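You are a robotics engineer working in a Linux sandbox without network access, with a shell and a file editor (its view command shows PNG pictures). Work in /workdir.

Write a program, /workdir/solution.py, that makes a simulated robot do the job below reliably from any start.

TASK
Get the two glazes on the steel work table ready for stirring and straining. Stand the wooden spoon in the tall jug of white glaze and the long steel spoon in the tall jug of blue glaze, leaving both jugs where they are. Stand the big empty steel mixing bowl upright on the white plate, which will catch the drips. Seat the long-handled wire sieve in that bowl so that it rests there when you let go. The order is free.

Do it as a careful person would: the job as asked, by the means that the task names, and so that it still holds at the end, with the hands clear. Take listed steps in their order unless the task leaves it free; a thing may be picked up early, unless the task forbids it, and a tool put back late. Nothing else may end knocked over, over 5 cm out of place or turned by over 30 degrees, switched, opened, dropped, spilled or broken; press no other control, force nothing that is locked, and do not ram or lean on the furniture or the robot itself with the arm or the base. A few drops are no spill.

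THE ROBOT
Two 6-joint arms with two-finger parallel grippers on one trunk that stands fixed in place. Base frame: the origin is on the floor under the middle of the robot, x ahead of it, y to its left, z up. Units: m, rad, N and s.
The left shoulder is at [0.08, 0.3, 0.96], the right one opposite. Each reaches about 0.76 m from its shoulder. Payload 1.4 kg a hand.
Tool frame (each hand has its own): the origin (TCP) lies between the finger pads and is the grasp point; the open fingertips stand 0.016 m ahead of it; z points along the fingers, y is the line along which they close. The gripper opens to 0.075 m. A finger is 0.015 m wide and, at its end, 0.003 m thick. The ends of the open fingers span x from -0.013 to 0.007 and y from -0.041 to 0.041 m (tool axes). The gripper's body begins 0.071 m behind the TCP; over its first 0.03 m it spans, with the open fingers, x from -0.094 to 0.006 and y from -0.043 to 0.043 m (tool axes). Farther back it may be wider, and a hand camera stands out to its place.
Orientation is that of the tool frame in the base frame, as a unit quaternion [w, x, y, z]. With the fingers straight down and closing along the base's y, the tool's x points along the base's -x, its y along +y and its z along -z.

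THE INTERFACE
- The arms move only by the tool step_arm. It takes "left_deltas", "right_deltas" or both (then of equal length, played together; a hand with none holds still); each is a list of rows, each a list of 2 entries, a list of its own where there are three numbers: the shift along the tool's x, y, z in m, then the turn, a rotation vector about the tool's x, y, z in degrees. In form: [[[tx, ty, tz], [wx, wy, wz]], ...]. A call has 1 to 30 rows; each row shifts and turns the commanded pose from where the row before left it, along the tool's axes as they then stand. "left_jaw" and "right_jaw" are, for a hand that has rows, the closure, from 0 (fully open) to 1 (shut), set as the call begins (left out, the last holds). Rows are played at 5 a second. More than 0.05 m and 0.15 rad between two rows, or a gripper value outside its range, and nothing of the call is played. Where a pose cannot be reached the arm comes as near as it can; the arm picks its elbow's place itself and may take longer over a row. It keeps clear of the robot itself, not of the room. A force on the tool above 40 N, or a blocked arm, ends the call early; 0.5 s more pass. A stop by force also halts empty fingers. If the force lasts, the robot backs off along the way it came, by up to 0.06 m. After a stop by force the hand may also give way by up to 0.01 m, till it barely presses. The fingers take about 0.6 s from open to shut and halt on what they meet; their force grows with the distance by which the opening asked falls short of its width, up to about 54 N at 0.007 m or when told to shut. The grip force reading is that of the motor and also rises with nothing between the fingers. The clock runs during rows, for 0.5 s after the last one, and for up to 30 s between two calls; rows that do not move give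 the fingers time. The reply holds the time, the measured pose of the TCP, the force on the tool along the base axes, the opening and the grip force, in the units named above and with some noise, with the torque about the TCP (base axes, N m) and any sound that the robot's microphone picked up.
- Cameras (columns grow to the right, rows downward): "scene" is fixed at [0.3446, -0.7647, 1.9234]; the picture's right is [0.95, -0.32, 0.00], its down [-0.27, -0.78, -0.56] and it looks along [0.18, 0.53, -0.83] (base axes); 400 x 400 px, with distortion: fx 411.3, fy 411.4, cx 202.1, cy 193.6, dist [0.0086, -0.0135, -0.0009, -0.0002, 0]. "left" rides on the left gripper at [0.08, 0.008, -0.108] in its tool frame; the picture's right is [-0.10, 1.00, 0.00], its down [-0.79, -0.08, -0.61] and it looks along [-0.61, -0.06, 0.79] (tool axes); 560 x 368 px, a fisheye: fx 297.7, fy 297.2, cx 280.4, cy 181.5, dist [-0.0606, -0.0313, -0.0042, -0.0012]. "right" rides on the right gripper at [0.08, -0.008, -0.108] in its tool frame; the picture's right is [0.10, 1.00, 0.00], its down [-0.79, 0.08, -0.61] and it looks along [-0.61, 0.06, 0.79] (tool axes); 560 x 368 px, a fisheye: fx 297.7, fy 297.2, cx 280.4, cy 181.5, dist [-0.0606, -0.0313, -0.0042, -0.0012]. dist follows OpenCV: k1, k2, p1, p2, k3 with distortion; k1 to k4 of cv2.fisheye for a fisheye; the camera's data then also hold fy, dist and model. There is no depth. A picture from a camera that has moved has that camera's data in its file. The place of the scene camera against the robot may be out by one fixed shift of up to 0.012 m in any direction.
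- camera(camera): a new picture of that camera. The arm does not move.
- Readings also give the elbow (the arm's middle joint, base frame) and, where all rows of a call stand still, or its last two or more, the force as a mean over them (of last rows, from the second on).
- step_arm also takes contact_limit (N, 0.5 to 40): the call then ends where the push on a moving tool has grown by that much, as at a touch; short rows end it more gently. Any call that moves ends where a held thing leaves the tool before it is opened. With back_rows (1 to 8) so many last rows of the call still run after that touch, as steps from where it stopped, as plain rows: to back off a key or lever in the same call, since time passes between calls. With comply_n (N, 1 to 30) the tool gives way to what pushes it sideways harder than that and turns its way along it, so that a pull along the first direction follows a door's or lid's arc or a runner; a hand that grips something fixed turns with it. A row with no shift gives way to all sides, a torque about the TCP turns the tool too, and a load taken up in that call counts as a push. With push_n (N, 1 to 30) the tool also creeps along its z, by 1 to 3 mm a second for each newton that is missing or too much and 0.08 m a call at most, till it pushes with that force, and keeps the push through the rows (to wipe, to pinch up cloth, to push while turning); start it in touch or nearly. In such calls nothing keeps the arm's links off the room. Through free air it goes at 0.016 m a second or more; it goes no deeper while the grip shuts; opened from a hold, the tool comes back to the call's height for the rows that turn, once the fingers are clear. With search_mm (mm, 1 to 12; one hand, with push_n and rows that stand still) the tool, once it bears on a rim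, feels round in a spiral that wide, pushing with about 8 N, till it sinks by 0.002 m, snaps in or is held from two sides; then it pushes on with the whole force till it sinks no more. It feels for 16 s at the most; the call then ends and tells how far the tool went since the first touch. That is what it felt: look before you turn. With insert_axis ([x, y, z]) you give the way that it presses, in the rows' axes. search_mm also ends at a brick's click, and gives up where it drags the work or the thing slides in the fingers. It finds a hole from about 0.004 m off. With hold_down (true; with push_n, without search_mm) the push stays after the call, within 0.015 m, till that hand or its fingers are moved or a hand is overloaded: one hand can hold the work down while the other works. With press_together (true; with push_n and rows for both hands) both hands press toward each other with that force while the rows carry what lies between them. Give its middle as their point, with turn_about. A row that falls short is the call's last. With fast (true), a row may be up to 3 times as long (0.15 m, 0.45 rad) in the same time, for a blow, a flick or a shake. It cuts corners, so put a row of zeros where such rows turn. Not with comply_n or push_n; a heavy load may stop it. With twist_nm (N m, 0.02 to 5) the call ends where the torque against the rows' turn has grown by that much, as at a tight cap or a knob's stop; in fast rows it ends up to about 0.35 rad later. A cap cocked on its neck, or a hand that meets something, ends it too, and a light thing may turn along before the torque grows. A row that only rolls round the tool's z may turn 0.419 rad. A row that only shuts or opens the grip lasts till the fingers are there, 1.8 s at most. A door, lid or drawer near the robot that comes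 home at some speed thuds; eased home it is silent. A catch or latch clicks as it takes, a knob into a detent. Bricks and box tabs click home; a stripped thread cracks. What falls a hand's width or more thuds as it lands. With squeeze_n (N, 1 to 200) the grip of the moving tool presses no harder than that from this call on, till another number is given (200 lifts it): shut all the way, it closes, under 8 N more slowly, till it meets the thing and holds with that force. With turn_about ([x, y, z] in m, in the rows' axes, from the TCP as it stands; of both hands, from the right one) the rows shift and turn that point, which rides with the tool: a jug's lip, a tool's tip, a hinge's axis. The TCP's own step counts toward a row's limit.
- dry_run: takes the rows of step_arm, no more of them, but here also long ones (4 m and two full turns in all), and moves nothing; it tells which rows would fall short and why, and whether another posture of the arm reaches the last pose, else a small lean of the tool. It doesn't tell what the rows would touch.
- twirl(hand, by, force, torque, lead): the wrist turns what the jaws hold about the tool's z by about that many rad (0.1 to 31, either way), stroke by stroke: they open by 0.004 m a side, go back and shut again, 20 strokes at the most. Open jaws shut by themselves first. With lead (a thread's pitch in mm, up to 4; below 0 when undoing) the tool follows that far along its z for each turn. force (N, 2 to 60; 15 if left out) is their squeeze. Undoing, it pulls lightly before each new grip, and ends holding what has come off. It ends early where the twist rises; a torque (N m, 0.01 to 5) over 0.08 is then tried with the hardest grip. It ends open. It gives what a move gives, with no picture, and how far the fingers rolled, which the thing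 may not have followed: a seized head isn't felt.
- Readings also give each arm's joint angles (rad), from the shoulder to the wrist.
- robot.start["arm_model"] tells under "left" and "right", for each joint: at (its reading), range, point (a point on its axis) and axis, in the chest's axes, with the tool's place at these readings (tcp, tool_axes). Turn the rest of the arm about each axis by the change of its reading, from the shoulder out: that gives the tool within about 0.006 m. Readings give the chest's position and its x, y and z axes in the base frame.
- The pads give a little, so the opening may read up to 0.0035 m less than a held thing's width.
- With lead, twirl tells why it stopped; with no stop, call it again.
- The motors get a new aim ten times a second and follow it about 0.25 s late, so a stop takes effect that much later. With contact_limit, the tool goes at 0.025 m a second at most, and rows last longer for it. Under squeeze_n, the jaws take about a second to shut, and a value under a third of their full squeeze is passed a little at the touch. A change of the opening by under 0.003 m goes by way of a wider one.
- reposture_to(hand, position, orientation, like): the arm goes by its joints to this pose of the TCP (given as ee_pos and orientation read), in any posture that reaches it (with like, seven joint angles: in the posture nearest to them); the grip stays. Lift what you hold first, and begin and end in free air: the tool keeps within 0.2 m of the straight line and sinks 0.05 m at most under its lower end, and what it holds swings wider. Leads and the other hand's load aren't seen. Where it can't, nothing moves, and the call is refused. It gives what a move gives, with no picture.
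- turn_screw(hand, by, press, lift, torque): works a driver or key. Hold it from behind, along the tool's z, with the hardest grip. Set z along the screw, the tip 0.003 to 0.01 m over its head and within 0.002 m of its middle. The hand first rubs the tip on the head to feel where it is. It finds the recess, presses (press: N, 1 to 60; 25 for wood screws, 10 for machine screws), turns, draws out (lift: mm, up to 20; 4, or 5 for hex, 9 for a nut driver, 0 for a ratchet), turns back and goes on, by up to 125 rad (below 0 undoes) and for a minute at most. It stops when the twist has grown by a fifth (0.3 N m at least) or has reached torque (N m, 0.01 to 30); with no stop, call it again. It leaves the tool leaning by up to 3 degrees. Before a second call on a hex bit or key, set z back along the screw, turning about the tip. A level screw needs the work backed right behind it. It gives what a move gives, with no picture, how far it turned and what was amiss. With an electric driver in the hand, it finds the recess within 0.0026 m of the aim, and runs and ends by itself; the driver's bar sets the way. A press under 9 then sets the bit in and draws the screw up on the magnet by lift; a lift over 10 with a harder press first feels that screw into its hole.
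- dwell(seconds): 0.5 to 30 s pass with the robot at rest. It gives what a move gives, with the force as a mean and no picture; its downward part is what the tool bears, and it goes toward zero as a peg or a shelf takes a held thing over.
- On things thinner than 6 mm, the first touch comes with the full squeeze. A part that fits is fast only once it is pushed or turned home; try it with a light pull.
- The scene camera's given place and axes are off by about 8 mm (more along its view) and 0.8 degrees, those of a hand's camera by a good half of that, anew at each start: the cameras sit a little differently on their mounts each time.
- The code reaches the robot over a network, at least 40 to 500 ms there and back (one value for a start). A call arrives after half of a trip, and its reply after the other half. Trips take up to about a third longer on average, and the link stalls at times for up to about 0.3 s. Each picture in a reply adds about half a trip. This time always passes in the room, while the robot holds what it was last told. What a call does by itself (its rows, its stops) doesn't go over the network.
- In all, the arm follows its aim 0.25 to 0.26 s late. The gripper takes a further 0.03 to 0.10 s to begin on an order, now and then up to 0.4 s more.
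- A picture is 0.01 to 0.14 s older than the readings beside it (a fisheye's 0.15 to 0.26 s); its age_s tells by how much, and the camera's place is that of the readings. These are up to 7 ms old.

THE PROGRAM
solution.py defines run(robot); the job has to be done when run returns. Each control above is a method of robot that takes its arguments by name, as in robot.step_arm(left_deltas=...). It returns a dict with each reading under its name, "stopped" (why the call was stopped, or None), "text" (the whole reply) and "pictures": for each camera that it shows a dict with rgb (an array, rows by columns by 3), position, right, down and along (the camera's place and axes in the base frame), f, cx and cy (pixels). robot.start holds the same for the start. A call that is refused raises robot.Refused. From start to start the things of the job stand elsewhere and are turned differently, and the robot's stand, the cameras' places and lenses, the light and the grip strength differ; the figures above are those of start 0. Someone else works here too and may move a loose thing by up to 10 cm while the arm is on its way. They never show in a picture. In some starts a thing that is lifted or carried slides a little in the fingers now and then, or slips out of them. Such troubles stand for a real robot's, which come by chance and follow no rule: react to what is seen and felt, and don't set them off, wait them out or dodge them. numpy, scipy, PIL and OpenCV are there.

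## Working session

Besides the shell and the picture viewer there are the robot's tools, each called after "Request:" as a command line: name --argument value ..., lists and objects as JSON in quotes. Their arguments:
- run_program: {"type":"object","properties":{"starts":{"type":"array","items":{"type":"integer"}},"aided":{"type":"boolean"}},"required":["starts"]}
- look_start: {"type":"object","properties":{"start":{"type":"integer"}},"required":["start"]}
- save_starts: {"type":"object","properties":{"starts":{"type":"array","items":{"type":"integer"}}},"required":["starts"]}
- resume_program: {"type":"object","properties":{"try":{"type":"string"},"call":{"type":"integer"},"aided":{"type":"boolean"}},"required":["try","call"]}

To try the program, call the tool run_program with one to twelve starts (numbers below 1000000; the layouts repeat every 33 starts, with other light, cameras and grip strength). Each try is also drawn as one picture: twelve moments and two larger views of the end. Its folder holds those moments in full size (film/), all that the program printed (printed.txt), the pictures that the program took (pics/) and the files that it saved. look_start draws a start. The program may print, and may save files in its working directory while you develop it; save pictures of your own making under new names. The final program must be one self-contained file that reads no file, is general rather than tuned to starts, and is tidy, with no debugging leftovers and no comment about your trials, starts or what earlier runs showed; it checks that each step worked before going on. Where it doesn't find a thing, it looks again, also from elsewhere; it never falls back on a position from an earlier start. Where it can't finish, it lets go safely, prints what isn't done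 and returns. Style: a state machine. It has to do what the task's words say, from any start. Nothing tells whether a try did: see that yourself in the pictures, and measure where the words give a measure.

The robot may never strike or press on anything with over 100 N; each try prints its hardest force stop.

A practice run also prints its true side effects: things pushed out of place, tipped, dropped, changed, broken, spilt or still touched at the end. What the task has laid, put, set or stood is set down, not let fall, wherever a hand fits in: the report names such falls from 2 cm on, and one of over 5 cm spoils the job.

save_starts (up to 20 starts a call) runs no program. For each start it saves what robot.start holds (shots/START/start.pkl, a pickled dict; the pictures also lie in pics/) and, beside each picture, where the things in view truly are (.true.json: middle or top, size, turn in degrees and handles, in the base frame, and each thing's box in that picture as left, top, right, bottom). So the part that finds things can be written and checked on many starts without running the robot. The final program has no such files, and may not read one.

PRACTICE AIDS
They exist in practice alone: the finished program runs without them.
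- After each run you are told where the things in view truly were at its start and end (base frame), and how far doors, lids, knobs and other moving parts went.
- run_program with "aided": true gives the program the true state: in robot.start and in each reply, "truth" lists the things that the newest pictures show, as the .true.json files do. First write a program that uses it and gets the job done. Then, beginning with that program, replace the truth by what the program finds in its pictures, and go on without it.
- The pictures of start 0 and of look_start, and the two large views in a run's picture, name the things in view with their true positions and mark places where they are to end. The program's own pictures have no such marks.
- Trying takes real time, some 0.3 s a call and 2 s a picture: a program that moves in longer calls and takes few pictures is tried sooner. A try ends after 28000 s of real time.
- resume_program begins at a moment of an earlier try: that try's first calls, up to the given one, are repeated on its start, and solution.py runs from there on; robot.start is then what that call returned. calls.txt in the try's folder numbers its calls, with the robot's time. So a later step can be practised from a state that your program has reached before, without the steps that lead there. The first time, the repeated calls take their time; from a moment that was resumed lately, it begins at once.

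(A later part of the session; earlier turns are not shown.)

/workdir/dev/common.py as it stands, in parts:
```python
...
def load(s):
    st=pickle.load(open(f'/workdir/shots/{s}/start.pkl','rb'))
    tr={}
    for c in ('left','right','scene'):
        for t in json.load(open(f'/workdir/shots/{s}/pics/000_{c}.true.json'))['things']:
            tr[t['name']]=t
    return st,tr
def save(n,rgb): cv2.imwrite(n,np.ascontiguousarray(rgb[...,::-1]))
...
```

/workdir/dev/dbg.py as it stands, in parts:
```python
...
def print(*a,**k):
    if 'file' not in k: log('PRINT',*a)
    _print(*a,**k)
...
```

```bash
cd /workdir; ls runs/038_start1011 runs/038_start1011/film; sed -n 88,125p runs/038_start1011/calls.txt | cut -c1-260; cat runs/038_start1011/printed.txt
```

```text
runs/038_start1011:
calls.txt
film
film.png
pics
printed.txt
solution.py

runs/038_start1011/film:
00_0s.png
01_55s.png
02_136s.png
03_203s.png
04_284s.png
05_407s.png
06_534s.png
07_564s.png
08_619s.png
09_684s.png
10_855s.png
11_943s.png
88 199.2 s camera
89 202.7 s step_arm
90 202.9 s camera
91 203.3 s camera
92 203.6 s camera
93 212.1 s step_arm
94 213.4 s step_arm
95 213.6 s camera
96 214.0 s camera
97 216.3 s step_arm
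98 217.7 s step_arm
99 217.9 s camera
100 218.2 s camera
101 219.9 s step_arm
102 221.3 s step_arm
103 222.6 s step_arm
104 224.3 s step_arm
105 226.9 s step_arm
106 228.8 s step_arm
107 232.2 s step_arm
108 239.1 s step_arm
109 241.7 s step_arm
110 241.9 s camera
111 242.3 s camera
112 242.6 s camera
113 245.7 s step_arm
114 249.1 s step_arm
115 251.6 s step_arm
116 253.0 s step_arm
117 254.9 s step_arm
118 258.3 s step_arm
119 264.2 s step_arm
120 269.8 s step_arm
121 270.0 s camera
122 272.4 s step_arm
123 272.7 s camera
124 277.1 s step_arm
125 277.4 s camera
LOCATE: the wooden spoon is nowhere to be seen
LOCATE: the wooden spoon is nowhere to be seen
LOCATE: the wooden spoon is nowhere to be seen
Not done: the wooden spoon is not seen in the white jug.
```

```bash
cd /workdir/dev; cat job.py
```

```text
# The job


class State(enum.Enum):
    SURVEY = enum.auto()    # look over the table, calibrate the cameras and find the things
    CHOOSE = enum.auto()    # pick the next thing that is not yet in its place
    LOCATE = enum.auto()    # look again for whatever is in doubt
    APPROACH = enum.auto()  # plan the grasp and bring the hand over it
    AIM = enum.auto()       # check from near by that the thing is still there
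    GRASP = enum.auto()     # go down, shut the fingers and check their opening
    TURN = enum.auto()      # lay an awkward thing afresh on the table
    CARRY = enum.auto()     # lift it and take it to above its target
    ALIGN = enum.auto()     # check how it sits in the hand, and that the target is still there
    PLACE = enum.auto()     # lower it, let go and draw back
    VERIFY = enum.auto()    # check that it is in its place
    RECOVER = enum.auto()   # after a setback: put back what is held and free the hand
    REVIEW = enum.auto()    # check once more that everything is in its place
    FINISH = enum.auto()    # take both hands clear
    END = enum.auto()


# The openings that show a thing to be in the fingers.
HELD = {BOWL: (0.003, 0.025), WOODEN: (0.006, 0.02), STEEL: (0.0007, 0.02), SIEVE: (0.001, 0.025)}
# The cost of a grasp above which turning the thing first is considered.
AWKWARD = {BOWL: np.inf, WOODEN: 2.5, STEEL: 2.5, SIEVE: 10.0}
# The azimuths (degrees) from which each arm looks over the table.
SWEEP = {"right": (-55, -30, -5, 20, 45), "left": (50, 25, 0, -28)}
MOST_TRIES = 8


class Job:
    """The state machine. Each state is a method that returns the next state or raises Setback."""

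    def __init__(self, robot):
        self.robot, self.arms, self.room = robot, [Arm(robot, "right"), Arm(robot, "left")], Room()
        self.arms[0].other, self.arms[1].other = self.arms[::-1]
        self.eyes = Eyes(robot, self.arms, self.room)
        self.tries, self.queried, self.reviewed = collections.Counter(), {}, False
        self.arm, self.name, self.way, self.grasp, self.placing = self.arms[0], None, None, None, None
        self.trail = []

    def run(self):
        state = State.SURVEY
        while state is not State.END:
            try:
                state = getattr(self, "on_" + state.name.lower())()
            except (Setback, self.robot.Refused) as why:
                print(f"{state.name}: {why}")
                state = {State.FINISH: State.END, State.RECOVER: State.CHOOSE}.get(state, State.RECOVER)
        for name, target in TARGET.items():
            if not self.room.settled(name):
                print(f"Not done: the {name} is not seen {'on' if target == PLATE else 'in'} the {target}.")

    def on_survey(self):
        for arm in self.arms:
            up = arm.solve(shifted(arm.home, UP * max(0.0, 1.0 - arm.home[2, 3])))[0]
            aside = arm.inverse(arm.aim(45 * np.sign(arm.base[1]), 0.26, 1.2, 50, 0, 0))[0]
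            self.move(arm, [up, arm.raised(up, 0.1), aside], opening=NARROW)
        views = []
        for arm in self.arms:
            own = self.sweep(arm, SWEEP[arm.hand])
            arm.calibrate(own)
            views += own
        missing = [name for name in SURE if not self.eyes.search(name, views)]
        views.append(self.eyes.align())
        for name in missing:
            self.eyes.search(name, views)
        self.eyes.search_bottles(views)
        return State.CHOOSE

    def on_choose(self):
        left = [name for name in TARGET if not self.room.settled(name) and self.tries[name] < MOST_TRIES
                and (name != SIEVE or self.room.settled(BOWL))]
        if not left:
            return State.FINISH if self.reviewed else State.REVIEW
        self.name = min(left, key=lambda name: self.tries[name] // (MOST_TRIES // 2))
        self.tries[self.name] += 1
        return State.LOCATE

    def on_locate(self):
        for name in (BLUE, WHITE, TARGET[self.name], self.name):
            if name not in self.room.things or name in self.room.doubtful:
                self.find(name)
        if self.room.settled(self.name) or (self.name == SIEVE and not self.room.settled(BOWL)):
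            return State.CHOOSE
        return State.APPROACH

    def on_approach(self):
        self.arm, self.way, self.grasp = self.plan()
        self.go(self.arm, self.picking(HOVER), self.way.opening)
        return State.AIM

    def on_aim(self):
        arm, name = self.arm, self.name
        for height in (HOVER, HOVER / 2):
            self.move(arm, [arm.trimmed(self.picking(height))], 0.015)
            arm.settle(self.picking(height), 0.004)
            view = self.eyes.look(arm)
            self.room.place(name, self.confirm(name, [view, self.eyes.look()]))
        if name == SIEVE:
            self.room.place(name, self.eyes.sighted(name, view, self.grasp))
        return State.GRASP

    def on_grasp(self):
        arm, name = self.arm, self.name
        arm.settle(self.picking(HOVER / 2))
        self.move(arm, [arm.trimmed(self.picking(0.02))], 0.015)
        arm.follow([arm.trimmed(self.picking(-0.012 * (name in LENGTH)))], 0.006)
        arm.grip(0.0)
        if not HELD[name][0] < arm.reading("opening") < HELD[name][1]:
            raise Setback(f"the fingers have not shut on the {name}")
        return State.CARRY if self.way.target else State.TURN

    def on_turn(self):
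        arm, name, room = self.arm, self.name, self.room
        goal = best_placing(arm, room, name, self.way, self.grasp)[2]
        if goal is None:
            raise Setback(f"no room to turn the {name}")
        path = arm.solve(blend(room.things[name], goal, np.linspace(0, 1, 7)) @ self.grasp)[0]
        stop = arm.follow([*arm.raised(path, 0.018 if name in LENGTH else 0.03), path[-1]], 0.012)
        room.place(name, arm.tool() @ np.linalg.inv(self.grasp) if stop else goal)
        room.doubtful.add(name)
        self.let_go(0.08, self.way.release)
        return State.CHOOSE

    def on_carry(self):
        arm, name = self.arm, self.name
        self.trail, self.placing = [self.picking()], None
        self.room.doubtful.add(name)
        if name == SIEVE:
            self.draw_in()
        self.carry([arm.raised(arm.aimed(), HOVER)], 0.012)
        self.bring_over()
        return State.ALIGN

    def on_align(self):
        arm, name = self.arm, self.name
        for _ in range(3):
            views = self.regard_load()
            load = apply(arm.tool(), held_balls(name, self.grasp)[:, :3])
            self.confirm(TARGET[name], [view.without([load]) for view in views])
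            if self.bring_over() < 0.1:
                break
        return State.PLACE

    def on_place(self):
        arm, name, q = self.arm, self.name, self.placing
        arm.settle(self.way.raised(arm, q, self.way.drop), 0.004)
        self.carry([arm.trimmed(self.way.raised(arm, q, 0.035))], 0.02)
        self.room.place(name, arm.tool_at(q) @ np.linalg.inv(self.grasp))
        if not arm.follow([arm.trimmed(q)], 0.006) and name != SIEVE:
            arm.follow([arm.raised(q, -0.008)], 0.006)
        self.let_go(0.14, self.way.release)
        return State.VERIFY

    def on_verify(self):
        self.room.doubtful.add(self.name)
        self.eyes.check(self.name, self.look_at(TARGET[self.name], (-15, 15)))
        return State.CHOOSE

    def on_recover(self):
        arm = self.arm
        if self.trail and arm.reading("opening") > HELD[self.name][0]:
            self.put_back()
        if self.name in self.room.things:
            self.room.doubtful.add(self.name)
        self.let_go(max(TABLE + 0.25 - arm.tool()[2, 3], 0.01) / 2, self.way.opening if self.way else NARROW)
        return State.CHOOSE

    def on_review(self):
        self.reviewed = True
        for pair in ((WOODEN, STEEL), (BOWL, SIEVE)):
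            settled = [name for name in pair if self.room.settled(name)]
            views = self.look_at(TARGET[settled[0]], (-15, 15)) if settled else []
            for name in settled:
                self.eyes.check(name, views)
        return State.CHOOSE

    def on_finish(self):
        for arm in self.arms:
            self.go(arm, arm.parked)
        return State.END

    def plan(self):
        """The arm, the handling and the grasp for the present thing; it is turned first where that is easier."""
        room, name = self.room, self.name
        for arm in self.by_nearness(name):
            way = handling(room, name)
            cost, grasp = (np.inf, None) if overhangs(name, room.things[name]) else best_grasp(arm, room, name, way)
            if cost > AWKWARD[name]:
                turning = turning_handling(arm, room, name, way)
                turning_cost, turning_grasp = best_grasp(arm, room, name, turning)
                if turning_cost + self.tries[name] < cost:
                    way, grasp = turning, turning_grasp
            if grasp is not None:
                return arm, way, grasp
        raise Setback(f"no way to take hold of the {name}")

    def confirm(self, name, views):
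        """The thing's frame. Where it seems to have been moved it is sought anew, but only once for each place."""
        last, frame = self.room.things[name], self.eyes.recheck(name, views, name == self.name)
        if frame is None and np.linalg.norm(last[:3, 3] - self.queried.get(name, np.inf)) > 0.012:
            self.queried[name] = last[:3, 3]
            self.room.doubtful.add(name)
            raise Setback(f"the {name} is not where it was")
        return last if frame is None else frame

    def picking(self, height=0.0):
        """The posture for the planned grasp, or this far short of it."""
        return self.way.hovering(self.arm, self.room.things[self.name] @ self.grasp, height)

    def draw_in(self):
        """Takes the sieve to where it can't roll off the table before it goes any higher."""
        arm, room = self.arm, self.room
        frames = low_way(arm, room, self.grasp, best_placing(arm, room, SIEVE, self.way, self.grasp)[2])
        self.carry(arm.trimmed(arm.solve(frames @ self.grasp)[0]), 0.012)
        room.things[SIEVE] = shifted(frames[-1], -SKIM * UP)
        self.trail = [self.picking(), arm.aimed()]
        self.regard_load()

    def regard_load(self):
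        """Finds how the thing sits in the hand now. Returns the views."""
        views = self.eyes.watch() + ([] if self.name == BOWL else [self.eyes.look(self.arm)])
        grasp = self.eyes.held(self.arm, self.name, self.grasp, views)
        if grasp is None:
            raise Setback(f"the {self.name} is not seen in the hand")
        self.grasp = grasp
        return views

    def bring_over(self):
        """Carries the thing to above its target. Returns by how much the plan for setting it down has changed."""
        arm, name, before = self.arm, self.name, self.placing
        self.placing = best_placing(arm, self.room, name, handling(self.room, name, True), self.grasp, before)[1]
        if self.placing is None:
            raise Setback(f"no way to set the {name} down as it is held")
        change = np.inf if before is None else abs(self.placing - before).max()
        if change >= 0.1:
            arm.load = held_balls(name, self.grasp)
            arm.load[:, 3] += 0.12 * np.linalg.norm(arm.load[:, :3], axis=1)
            level = None if name in LENGTH else self.grasp[2, :3]
            over = self.way.raised(arm, self.placing, self.way.drop + 0.03)
            self.carry(route(arm, self.room, over, (name,), level), 0.03)
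        return change

    def carry(self, postures, step):
        """Moves the held thing, notes the way back and checks that it is still held."""
        self.trail += list(postures)
        self.move(self.arm, postures, step)
        if self.arm.reading("opening") < HELD[self.name][0]:
            raise Setback(f"the {self.name} has slipped out")

    def put_back(self):
        """Takes the held thing back the way it came, going on after a stop, and lowers it to where it lay."""
        arm, (start, *way) = self.arm, self.trail
        if self.name == SIEVE and arm.leeway(self.picking()) > 0.03:
            start = self.picking()
        for _ in range(5):
            nearest = np.linalg.norm(way - arm.posture(), axis=1).argmin()
            if not arm.follow(way[nearest::-1], 0.025):
                break
        arm.follow([start], 0.01)

    def let_go(self, rise, opening):
        arm = self.arm
        arm.load, self.trail = np.zeros((0, 4)), []
        arm.grip(opening)
        arm.follow([arm.raised(arm.posture(), rise)], 0.015)

    def find(self, name):
        """Looks for the thing where it was last, then round that place, then over the whole table."""
        room, target = self.room, self.room.things.get(TARGET.get(name))
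        rounds = [((-12, 12), 0.16), ((-35, -18, 0, 18, 35), 0.35)] if name in room.things else []
        for offsets, within in rounds + [(None, np.inf)]:
            views = self.look_at(name, offsets)
            if self.eyes.search(name, views, within):
                return
            if target is not None and (offsets is None or np.linalg.norm((room.things[name] - target)[:2, 3]) < 0.15):
                self.eyes.check(name, views)
                if room.settled(name):
                    return
        room.things.pop(name, None)
        self.tries[self.name] += 2
        raise Setback(f"the {name} is nowhere to be seen")

    def look_at(self, name, offsets):
        """Views of a thing's place from these azimuths beside it; without offsets, of the whole table."""
        if offsets is None:
            views = [view for arm in self.arms for view in self.sweep(arm, np.add(SWEEP[arm.hand], 8))]
        else:
            arm = self.by_nearness(name)[0]
            views = self.sweep(arm, np.degrees(bearing(self.room.things[name][:3, 3] - arm.base)) + offsets)
        return views + self.eyes.watch()

    def sweep(self, arm, azimuths):
        """Views from above, with the camera on either side of the hand, and from the front. The arm ends parked."""
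        poses = [arm.aim(azimuth, 0.41, 1.28, 62, -18, -110) for azimuth in azimuths]
        poses += [arm.aim(azimuth, 0.27, 1.23, 50, 0, 0) for azimuth in (azimuths[-1], azimuths[0])]
        poses += [arm.aim(azimuth, 0.41, 1.28, 62, 18, 110) for azimuth in azimuths]
        views = []
        for frame in poses:
            self.go(arm, arm.inverse(frame)[0], NARROW)
            views.append(self.eyes.look(arm))
        self.go(arm, arm.parked)
        return views

    def by_nearness(self, name):
        return sorted(self.arms, key=lambda arm: np.linalg.norm(self.room.things[name][:3, 3] - arm.base))

    def go(self, arm, posture, opening=None):
        """Takes an empty hand to the posture, with the other arm out of the way."""
        if not arm.other.is_parked():
            self.move(arm.other, route(arm.other, self.room, arm.other.parked))
        self.arm = arm
        self.move(arm, route(arm, self.room, posture), opening=opening)

    def move(self, arm, postures, step=0.04, **options):
        stop = arm.follow(postures, step, **options)
        if stop:
            raise Setback(stop)


def run(robot):
    Job(robot).run()
```

```bash
cd /workdir/runs/038_start1011; ls pics | sed -n 120,170p | tr '\n' ' '; python3 -c "
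from PIL import Image
import glob
def L(n):
    f=glob.glob('pics/%03d_*.png'%n)
    return [Image.open(x).convert('RGB') for x in f]
ims=[]
for n in (133,134,135):
    ims+=L(n)
W=Image.new('RGB',(2240,1536))
W.paste(ims[0].resize((800,800),Image.LANCZOS),(0,0))
W.paste(ims[1].resize((1120,736),Image.LANCZOS),(0,800))
W.paste(ims[2].resize((1120,736),Image.LANCZOS),(1120,800))
W.paste(Image.open('film/04_284s.png').convert('RGB').resize((1066,800)),(900,0))
W.save('/tmp/a1011.png')
"
```

```text
168_left.png 170_left.json 170_left.png 172_left.json 172_left.png 174_left.json 174_left.png 176_scene.json 176_scene.png 177_right.json 177_right.png 178_left.json 178_left.png 180_left.json 180_left.png 182_left.json 182_left.png 184_left.json 184_left.png 187_left.json 187_left.png 189_left.json 189_left.png 191_left.json 191_left.png 193_left.json 193_left.png 195_left.json 195_left.png 197_left.json 197_left.png 200_left.json 200_left.png 202_left.json 202_left.png 204_left.json 204_left.png 206_scene.json 206_scene.png 207_right.json 207_right.png 208_left.json 208_left.png 210_right.json 210_right.png 212_right.json 212_right.png 214_right.json 214_right.png 216_right.json 216_right.png 
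```

View /tmp/a1011.png

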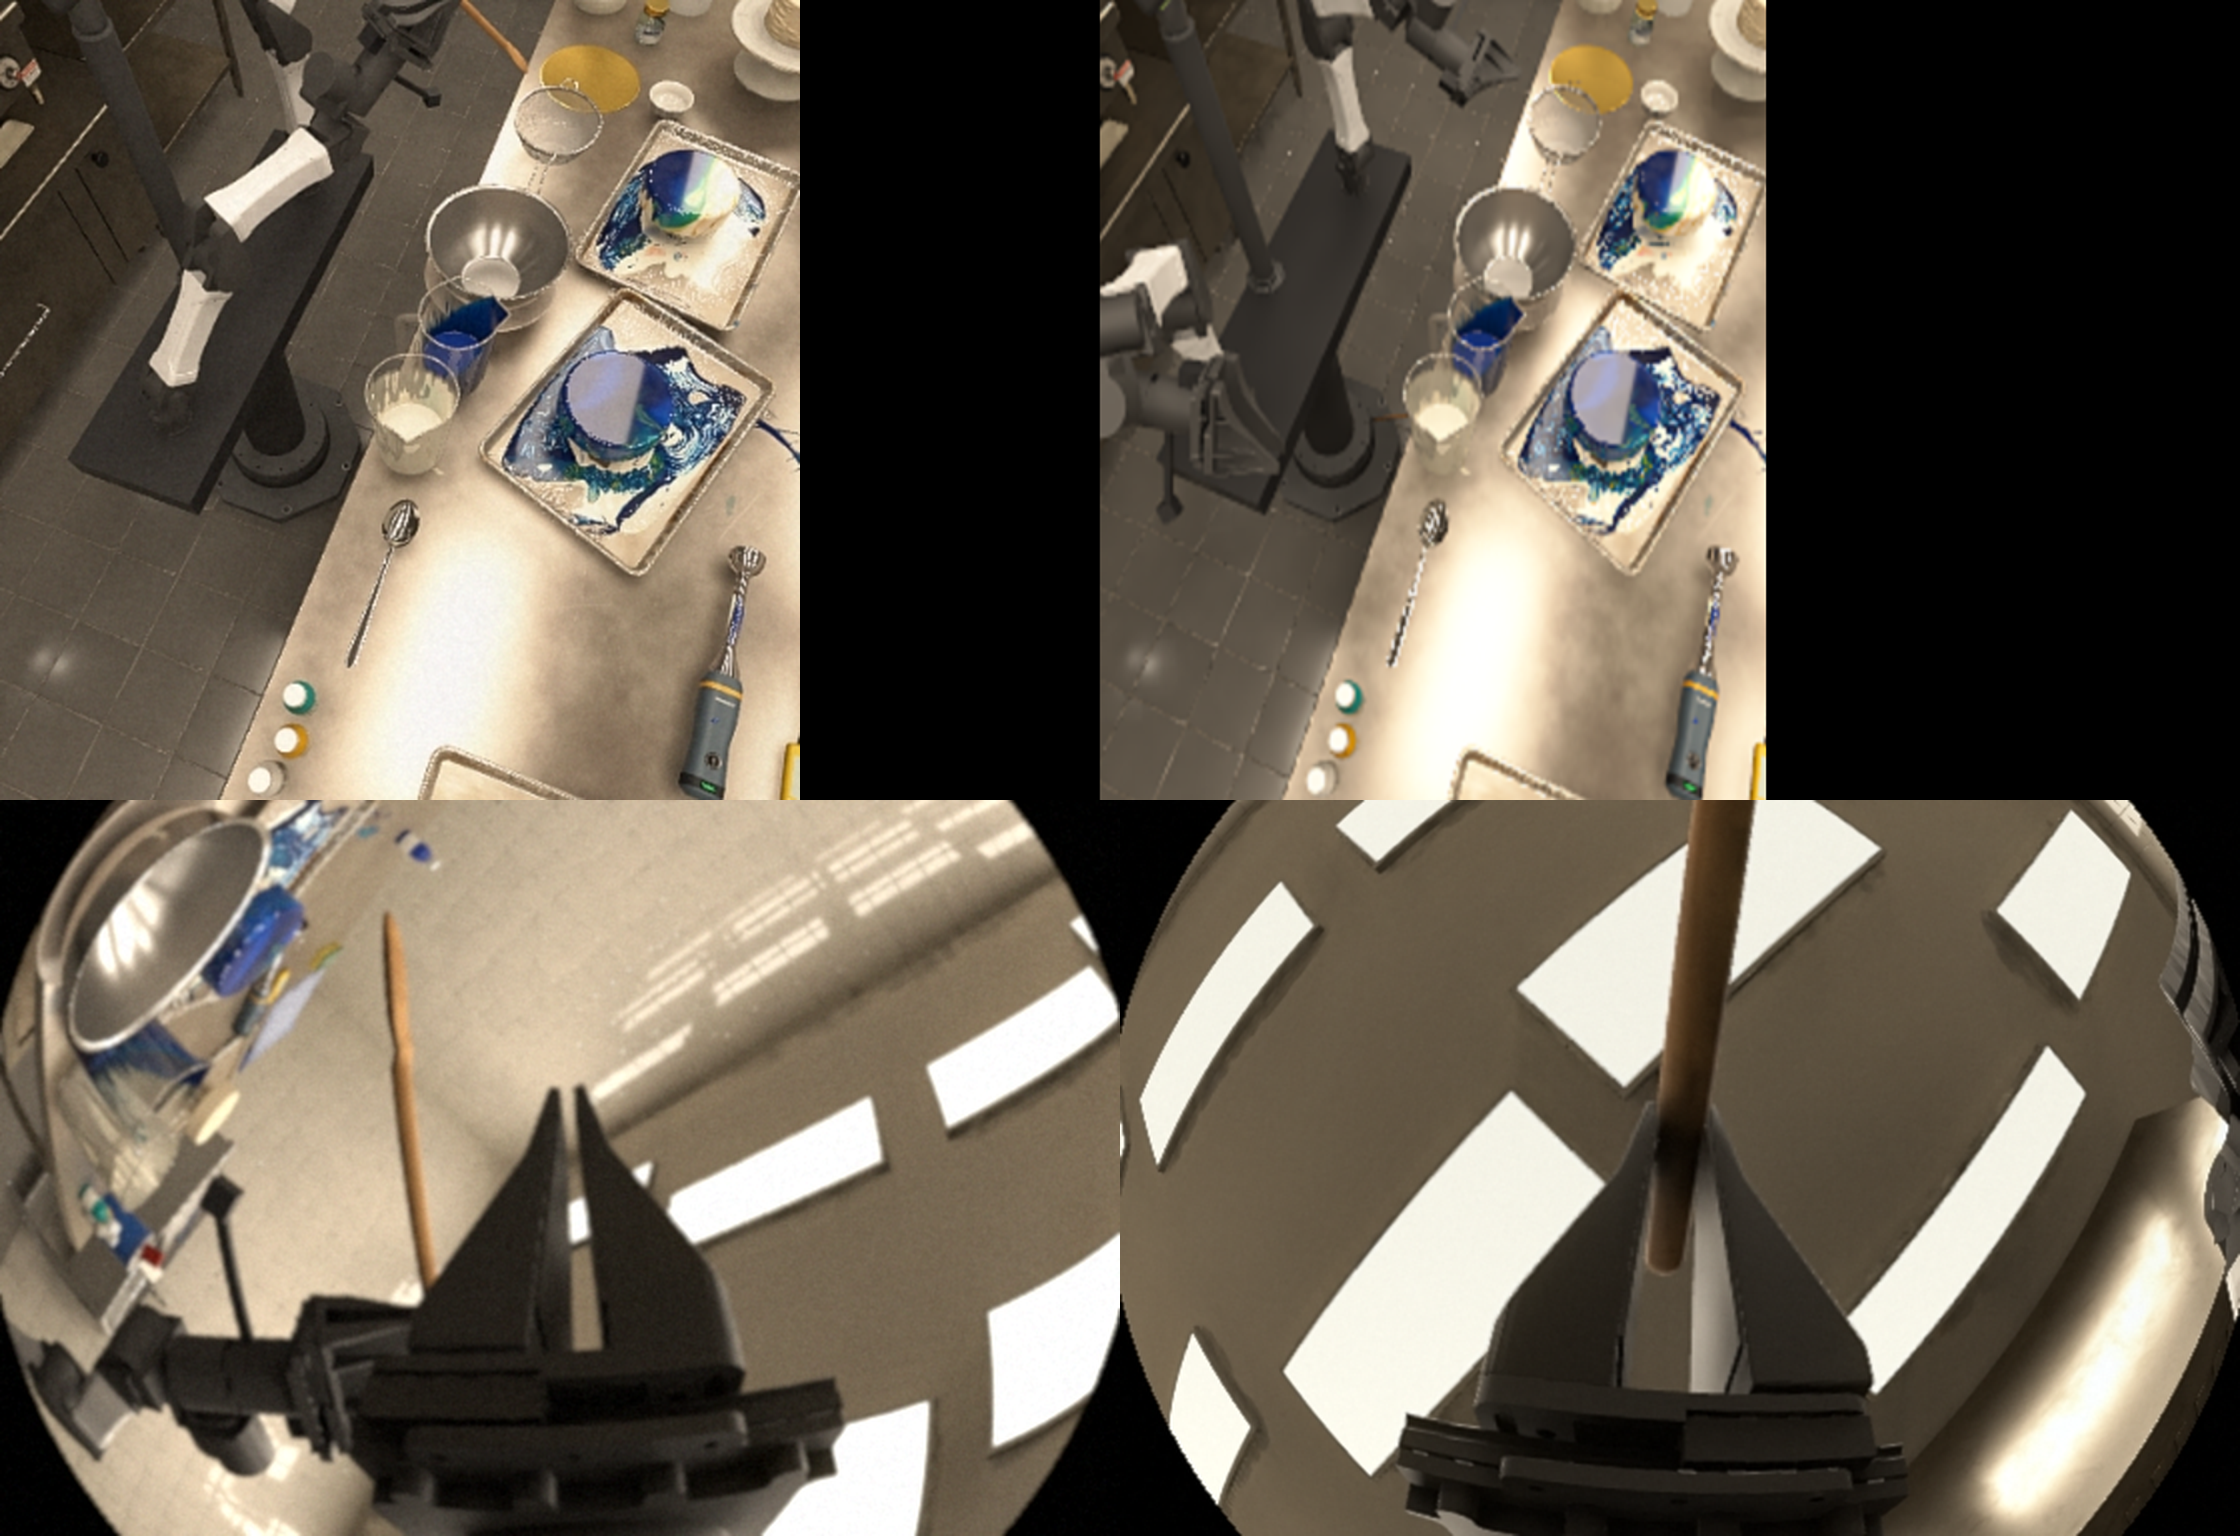

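```bash
cd /workdir/runs/038_start1011; ls pics/*.png | sed -n 60,80p | tr '\n' ' '; for f in pics/1[23][0-9]_*.json pics/14[0-9]_*.json; do python3 -c "
import json,sys,numpy as np
d=json.load(open('$f')); print('$f', np.round(d['position'],3), np.round(d['along'],2), d.get('time_s'))"; done; cat /workdir/dev/arm.py
```

```text
pics/168_left.png pics/170_left.png pics/172_left.png pics/174_left.png pics/176_scene.png pics/177_right.png pics/178_left.png pics/180_left.png pics/182_left.png pics/184_left.png pics/187_left.png pics/189_left.png pics/191_left.png pics/193_left.png pics/195_left.png pics/197_left.png pics/200_left.png pics/202_left.png pics/204_left.png pics/206_scene.png pics/207_right.png pics/121_right.json [ 0.43  -0.432  1.07 ] [ 0.24 -0.71 -0.66] None
pics/122_scene.json [ 0.642 -0.673  2.01 ] [-0.16  0.43 -0.89] None
pics/133_scene.json [ 0.642 -0.673  2.01 ] [-0.16  0.43 -0.89] None
pics/134_left.json [0.242 0.551 1.281] [ 0.7  -0.66  0.29] None
pics/135_right.json [0.378 0.205 1.267] [0.04 0.13 0.99] None
pics/146_left.json [0.366 0.199 1.358] [ 0.72  0.38 -0.58] None
pics/148_left.json [0.378 0.362 1.357] [ 0.43  0.7  -0.58] None


# The arms


class Setback(Exception):
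    """A step did not go as planned."""


class Kinematics:
    """A posture is (azimuth, lean, bend, wrist, swing, roll), shoulder to hand."""

    def __init__(self, start, hand):
        model, used = start["arm_model"][hand], [0, 1, 3, 4, 5, 6]
        points = np.array(model["point"])[used] + start["chest position"]
        axes = np.array(model["axis"])[used]
        self.home = pose(np.add(model["tcp"], start["chest position"]),
                         rot(rotvec(np.transpose(model["tool_axes"]))))
        along = np.linalg.lstsq(np.column_stack([axes[4], -axes[5]]), points[5] - points[4], rcond=None)[0]
        centre = points[4] + along[0] * axes[4]
        self.base = np.array([points[0, 0], points[0, 1], points[1, 2]])
        self.links = np.linalg.norm(np.diff([self.base, *points[1:4], centre], axis=0), axis=1)
        self.reach = self.home[:3, :3].T @ (self.home[:3, 3] - centre)
        side = np.sign(axes[0, 2])
        signs = np.array([side, 1, 1, 1, -side, side])
        ends = (np.array(model["range"])[used].T - np.array(model["at"])[used]) * signs
        self.low, self.high = np.sort(ends, axis=0) + self.inverse(self.home)[0]

    @staticmethod
    def tool_axes(azimuth, pitch, swing, roll):
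        out, pitch, swing, roll = heading(azimuth), *(np.asarray(a)[..., None] for a in (pitch, swing, roll))
        z = np.cos(swing) * (np.sin(pitch) * out - np.cos(pitch) * UP) + np.sin(swing) * np.cross(UP, out)
        x0 = -np.cos(pitch) * out - np.sin(pitch) * UP
        x = np.cos(roll) * x0 + np.sin(roll) * np.cross(z, x0)
        return np.stack([x, np.cross(z, x), z], -1)

    def joints(self, q):
        """Shoulder, elbow, wrist and the point where the hand swings."""
        out = heading(q[..., 0])[..., None, :]
        angles = np.cumsum(q[..., 1:4], -1)[..., None]
        steps = self.links[1:, None] * (np.sin(angles) * out + np.cos(angles) * UP)
        return self.base + np.cumsum(np.concatenate([self.links[0] * out, steps], -2), -2)

    def forward(self, q):
        axes = self.tool_axes(q[..., 0], np.pi - q[..., 1:4].sum(-1), q[..., 4], q[..., 5])
        return pose(self.joints(q)[..., 3, :] + axes @ self.reach, axes)

    def inverse(self, frame):
        """The posture for a pose, and the reach that is left over (m)."""
        offset, upper, fore, short = self.links
        centre = frame[..., :3, 3] - frame[..., :3, :3] @ self.reach - self.base
        azimuth = bearing(centre)
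        out, x, z = heading(azimuth), frame[..., :3, 0], frame[..., :3, 2]
        pitch = np.arctan2(dot(z, out), -z[..., 2])
        swing = np.arcsin(np.clip(dot(z, np.cross(UP, out)), -1, 1))
        ahead = dot(centre, out) - offset - short * np.sin(pitch)
        above = centre[..., 2] + short * np.cos(pitch)
        span = np.hypot(ahead, above)
        bend = np.arccos(np.clip((span ** 2 - upper ** 2 - fore ** 2) / (2 * upper * fore), -1, 1))
        lean = np.arctan2(ahead, above) - np.arctan2(fore * np.sin(bend), upper + fore * np.cos(bend))
        x0 = -np.cos(pitch)[..., None] * out - np.sin(pitch)[..., None] * UP
        roll = np.arctan2(dot(np.cross(x0, x), z), dot(x0, x))
        q = np.stack([azimuth, lean, bend, np.pi - pitch - lean - bend, swing, roll], -1)
        return q, upper + fore - span

    def aim(self, azimuth, radius, height, pitch, swing, roll):
        """The pose with the TCP at this place round the base; angles in degrees."""
        azimuth, *angles = np.radians([azimuth, pitch, swing, roll])
        aside = (self.tool_axes(0.0, *angles) @ self.reach)[1]
        place = self.base * [1, 1, 0] + radius * heading(azimuth) + height * UP
        return pose(place, self.tool_axes(azimuth - np.arcsin(aside / radius), *angles))


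class Arm(Kinematics):
    """One arm. Postures are what the motors read; tool poses are where the hand truly is."""

    def __init__(self, robot, hand):
        super().__init__(robot.start, hand)
        self.robot, self.hand, self.reply, self.other = robot, hand, robot.start, None
        self.command, self.jaw = self.home, OPEN
        self.turn_error = np.zeros(4)
        self.mount = self.built_mount = np.linalg.inv(self.home) @ camera_pose(robot.start["pictures"][hand])
        self.load = np.zeros((0, 4))
        side = np.sign(self.base[1])
        self.parked = np.radians([57 * side, -4, 42, 85, -71 * side, 70 * side])

    def reading(self, name):
        return self.reply[f"{self.hand}_{name}"]

    def measured(self):
        return pose(self.reading("ee_pos"), Rotation.from_quat(np.roll(self.reading("orientation"), -1)).as_matrix())

    def posture(self):
        return self.inverse(self.measured())[0]

    def tool_at(self, q):
        """The true pose for a posture, with the joints' errors and the sag of the wrist."""
        out, frame = heading(q[..., 0]), self.forward(q)
        lever = dot(frame[..., :3, 3] - 0.17 * frame[..., :3, 2] - self.joints(q)[..., 2, :], out)
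        azimuth, pitch, swing, roll = self.turn_error
        axes = self.tool_axes(q[..., 0] + azimuth, np.pi - q[..., 1:4].sum(-1) + pitch - 0.12 * lever,
                              q[..., 4] + swing, q[..., 5] + roll)
        return pose(frame[..., :3, 3], axes)

    def tool(self):
        return self.tool_at(self.posture())

    def limbs(self):
        """The ends of the arm's links, from the shoulder to the back of the gripper."""
        return chain([*self.joints(self.posture()), apply(self.tool(), np.array([[-0.044, 0, -0.12]]))[0]])

    def outline(self):
        """Corners of the convex parts of the whole arm."""
        parts = hand_parts(self.reading("opening")) + [box_corners((0.0, 0.11), (-0.02, 0.02), (-0.135, -0.105))]
        cube = box_corners(*[(-0.033, 0.033)] * 3)
        return [apply(self.tool(), part) for part in parts] + [np.vstack([a + cube, b + cube]) for a, b in self.limbs()]

    def rods(self):
        """The arm as an obstacle to the other one."""
        hand = apply(self.tool(), np.array([[0.07, 0, -0.12], [-0.044, 0, -0.1], [0, 0, -0.03]]))
        return Shape(rods=[(a, b, 0.06) for a, b in (*self.limbs(), *chain(hand))])

    def view(self, picture):
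        """The view for a picture of this arm's camera, less the gripper itself."""
        view = View(picture)
        view.posture = self.inverse(view.frame @ np.linalg.inv(self.built_mount))[0]
        hand = self.forward(view.posture)
        view = view.without([apply(hand, part) for part in hand_parts(self.reading("opening"))], 12)
        view.frame = self.tool_at(view.posture) @ self.mount
        return view

    def calibrate(self, views):
        """Finds how wrist and camera truly sit, from what the views have in common."""
        matches, postures = feature_matches(views), np.array([view.posture for view in views])

        def cameras(x):
            self.turn_error, self.mount = x[:4], pose(x[4:7], rot(x[7:])) @ self.built_mount
            return self.tool_at(postures) @ self.mount

        spread = np.r_[np.radians([1, 3, 3, 3]), [0.004] * 3, [0.006] * 3]
        best = robust_fit(lambda x: epipolar_errors(cameras(x), matches), np.zeros(10), spread,
                          np.array([20, 12, 6, 3, 1.5, 1]) / 298)
        for view, frame in zip(views, cameras(best)):
            view.frame = frame

    def solve(self, frames):
        """Postures that bring the hand to these poses, and their leeway."""
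        q, slack = self.inverse(frames)
        for _ in range(2):
            read, true = self.forward(q), self.tool_at(q)
            axes = read[..., :3, :3] @ np.swapaxes(true[..., :3, :3], -1, -2) @ frames[..., :3, :3]
            q, slack = self.inverse(pose(frames[..., :3, 3] + read[..., :3, 3] - true[..., :3, 3], axes))
        return q, np.where(slack > 0, self.leeway(q), slack - 1)

    def leeway(self, q):
        """How far a posture is from the joints' ends, from the stretched arm and from the shoulder's axis."""
        radius = dot(self.joints(q)[..., 3, :] - self.base, heading(q[..., 0]))
        return np.min([np.minimum(q - self.low, self.high - q).min(-1), (q[..., 2] - 0.2) / 2, 5 * (radius - 0.04)], 0)

    def raised(self, q, height, elbow=0.0):
        """The posture after the shoulder, and for this share the elbow, have lifted the tool by about so much."""
        levers = dot(self.forward(q)[..., None, :3, 3] - self.joints(q)[..., :2, :], heading(q[..., :1]))
        return q - (height * np.array([1 - elbow, elbow]) / np.maximum(levers, 0.1)) @ np.eye(6)[1:3]

    def balls(self, q, opening, load=None):
        """Centres and radii of the balls that make up hand, load and forearm."""
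        local = np.vstack([hand_balls(opening), self.load if load is None else load])
        joints = self.joints(q)
        forearm = joints[..., 1:2, :] + np.linspace(0.4, 1, 4)[:, None] * (joints[..., 2:3, :] - joints[..., 1:2, :])
        return np.concatenate([apply(self.tool_at(q), local[:, :3]), forearm], -2), np.r_[local[:, 3], [0.04] * 4]

    def follow(self, postures, step=0.04, opening=None, rest=1, **options):
        """Moves through the postures, at most step metres a row. Returns why it stopped early, if it did."""
        corners = np.array([self.inverse(self.command)[0], *postures])
        fine = np.vstack([corners[:1]] + [np.linspace(a, b, 13)[1:] for a, b in chain(corners)])
        frames = self.forward(fine)
        moves = np.linalg.inv(frames[:-1]) @ frames[1:]
        effort = np.cumsum([0, *np.maximum(np.linalg.norm(moves[:, :3, 3], axis=1) / step,
                                           np.linalg.norm(rotvec(moves[:, :3, :3]), axis=1) / (3.2 * step))])
        pace = np.ones(int(effort[-1]) + 2)
        pace[[0, -1]] = 0.5
        marks = np.cumsum(pace) / pace.sum() * effort[-1]
        frames = self.forward(np.column_stack([np.interp(marks, effort, joint) for joint in fine.T]))
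        frames = np.array([self.command, *frames] + [frames[-1]] * rest)
        moves = np.linalg.inv(frames[:-1]) @ frames[1:]
        rows = np.stack([moves[:, :3, 3], np.degrees(rotvec(moves[:, :3, :3]))], 1).round(6).tolist()
        if opening is not None:
            self.jaw = opening
            options[f"{self.hand}_jaw"] = 1 - opening / OPEN
        for first in range(0, len(rows), 30):
            self.reply = self.robot.step_arm(**{f"{self.hand}_deltas": rows[first:first + 30]}, **options)
            stop = self.reply["stopped"] or next((key for key in self.reply if "out of reach" in key), None)
            self.command = self.measured() if stop else frames[min(first + 30, len(rows))]
            if stop:
                return stop
        return None

    def aimed(self):
        return self.inverse(self.command)[0]

    def is_parked(self):
        return abs(self.aimed() - self.parked).max() < 0.05

    def trimmed(self, q):
        """What to command so that the joints, trailing as they do now, come to rest at q."""
        lag = np.clip(self.aimed() - self.posture(), -0.16, 0.16)
        return np.clip(q + lag, self.low + 0.01, self.high - 0.01)

    def settle(self, q, within=0.002):
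        """Takes out what sag and friction have left between the hand and this posture."""
        for _ in range(3):
            miss = np.linalg.inv(self.forward(q)) @ self.measured()
            if np.linalg.norm(miss[:3, 3]) + 0.06 * np.linalg.norm(rotvec(miss[:3, :3])) < within:
                break
            self.follow([self.trimmed(q)], 0.008)

    def grip(self, opening):
        return self.follow([self.aimed()], opening=opening, rest=3)
```

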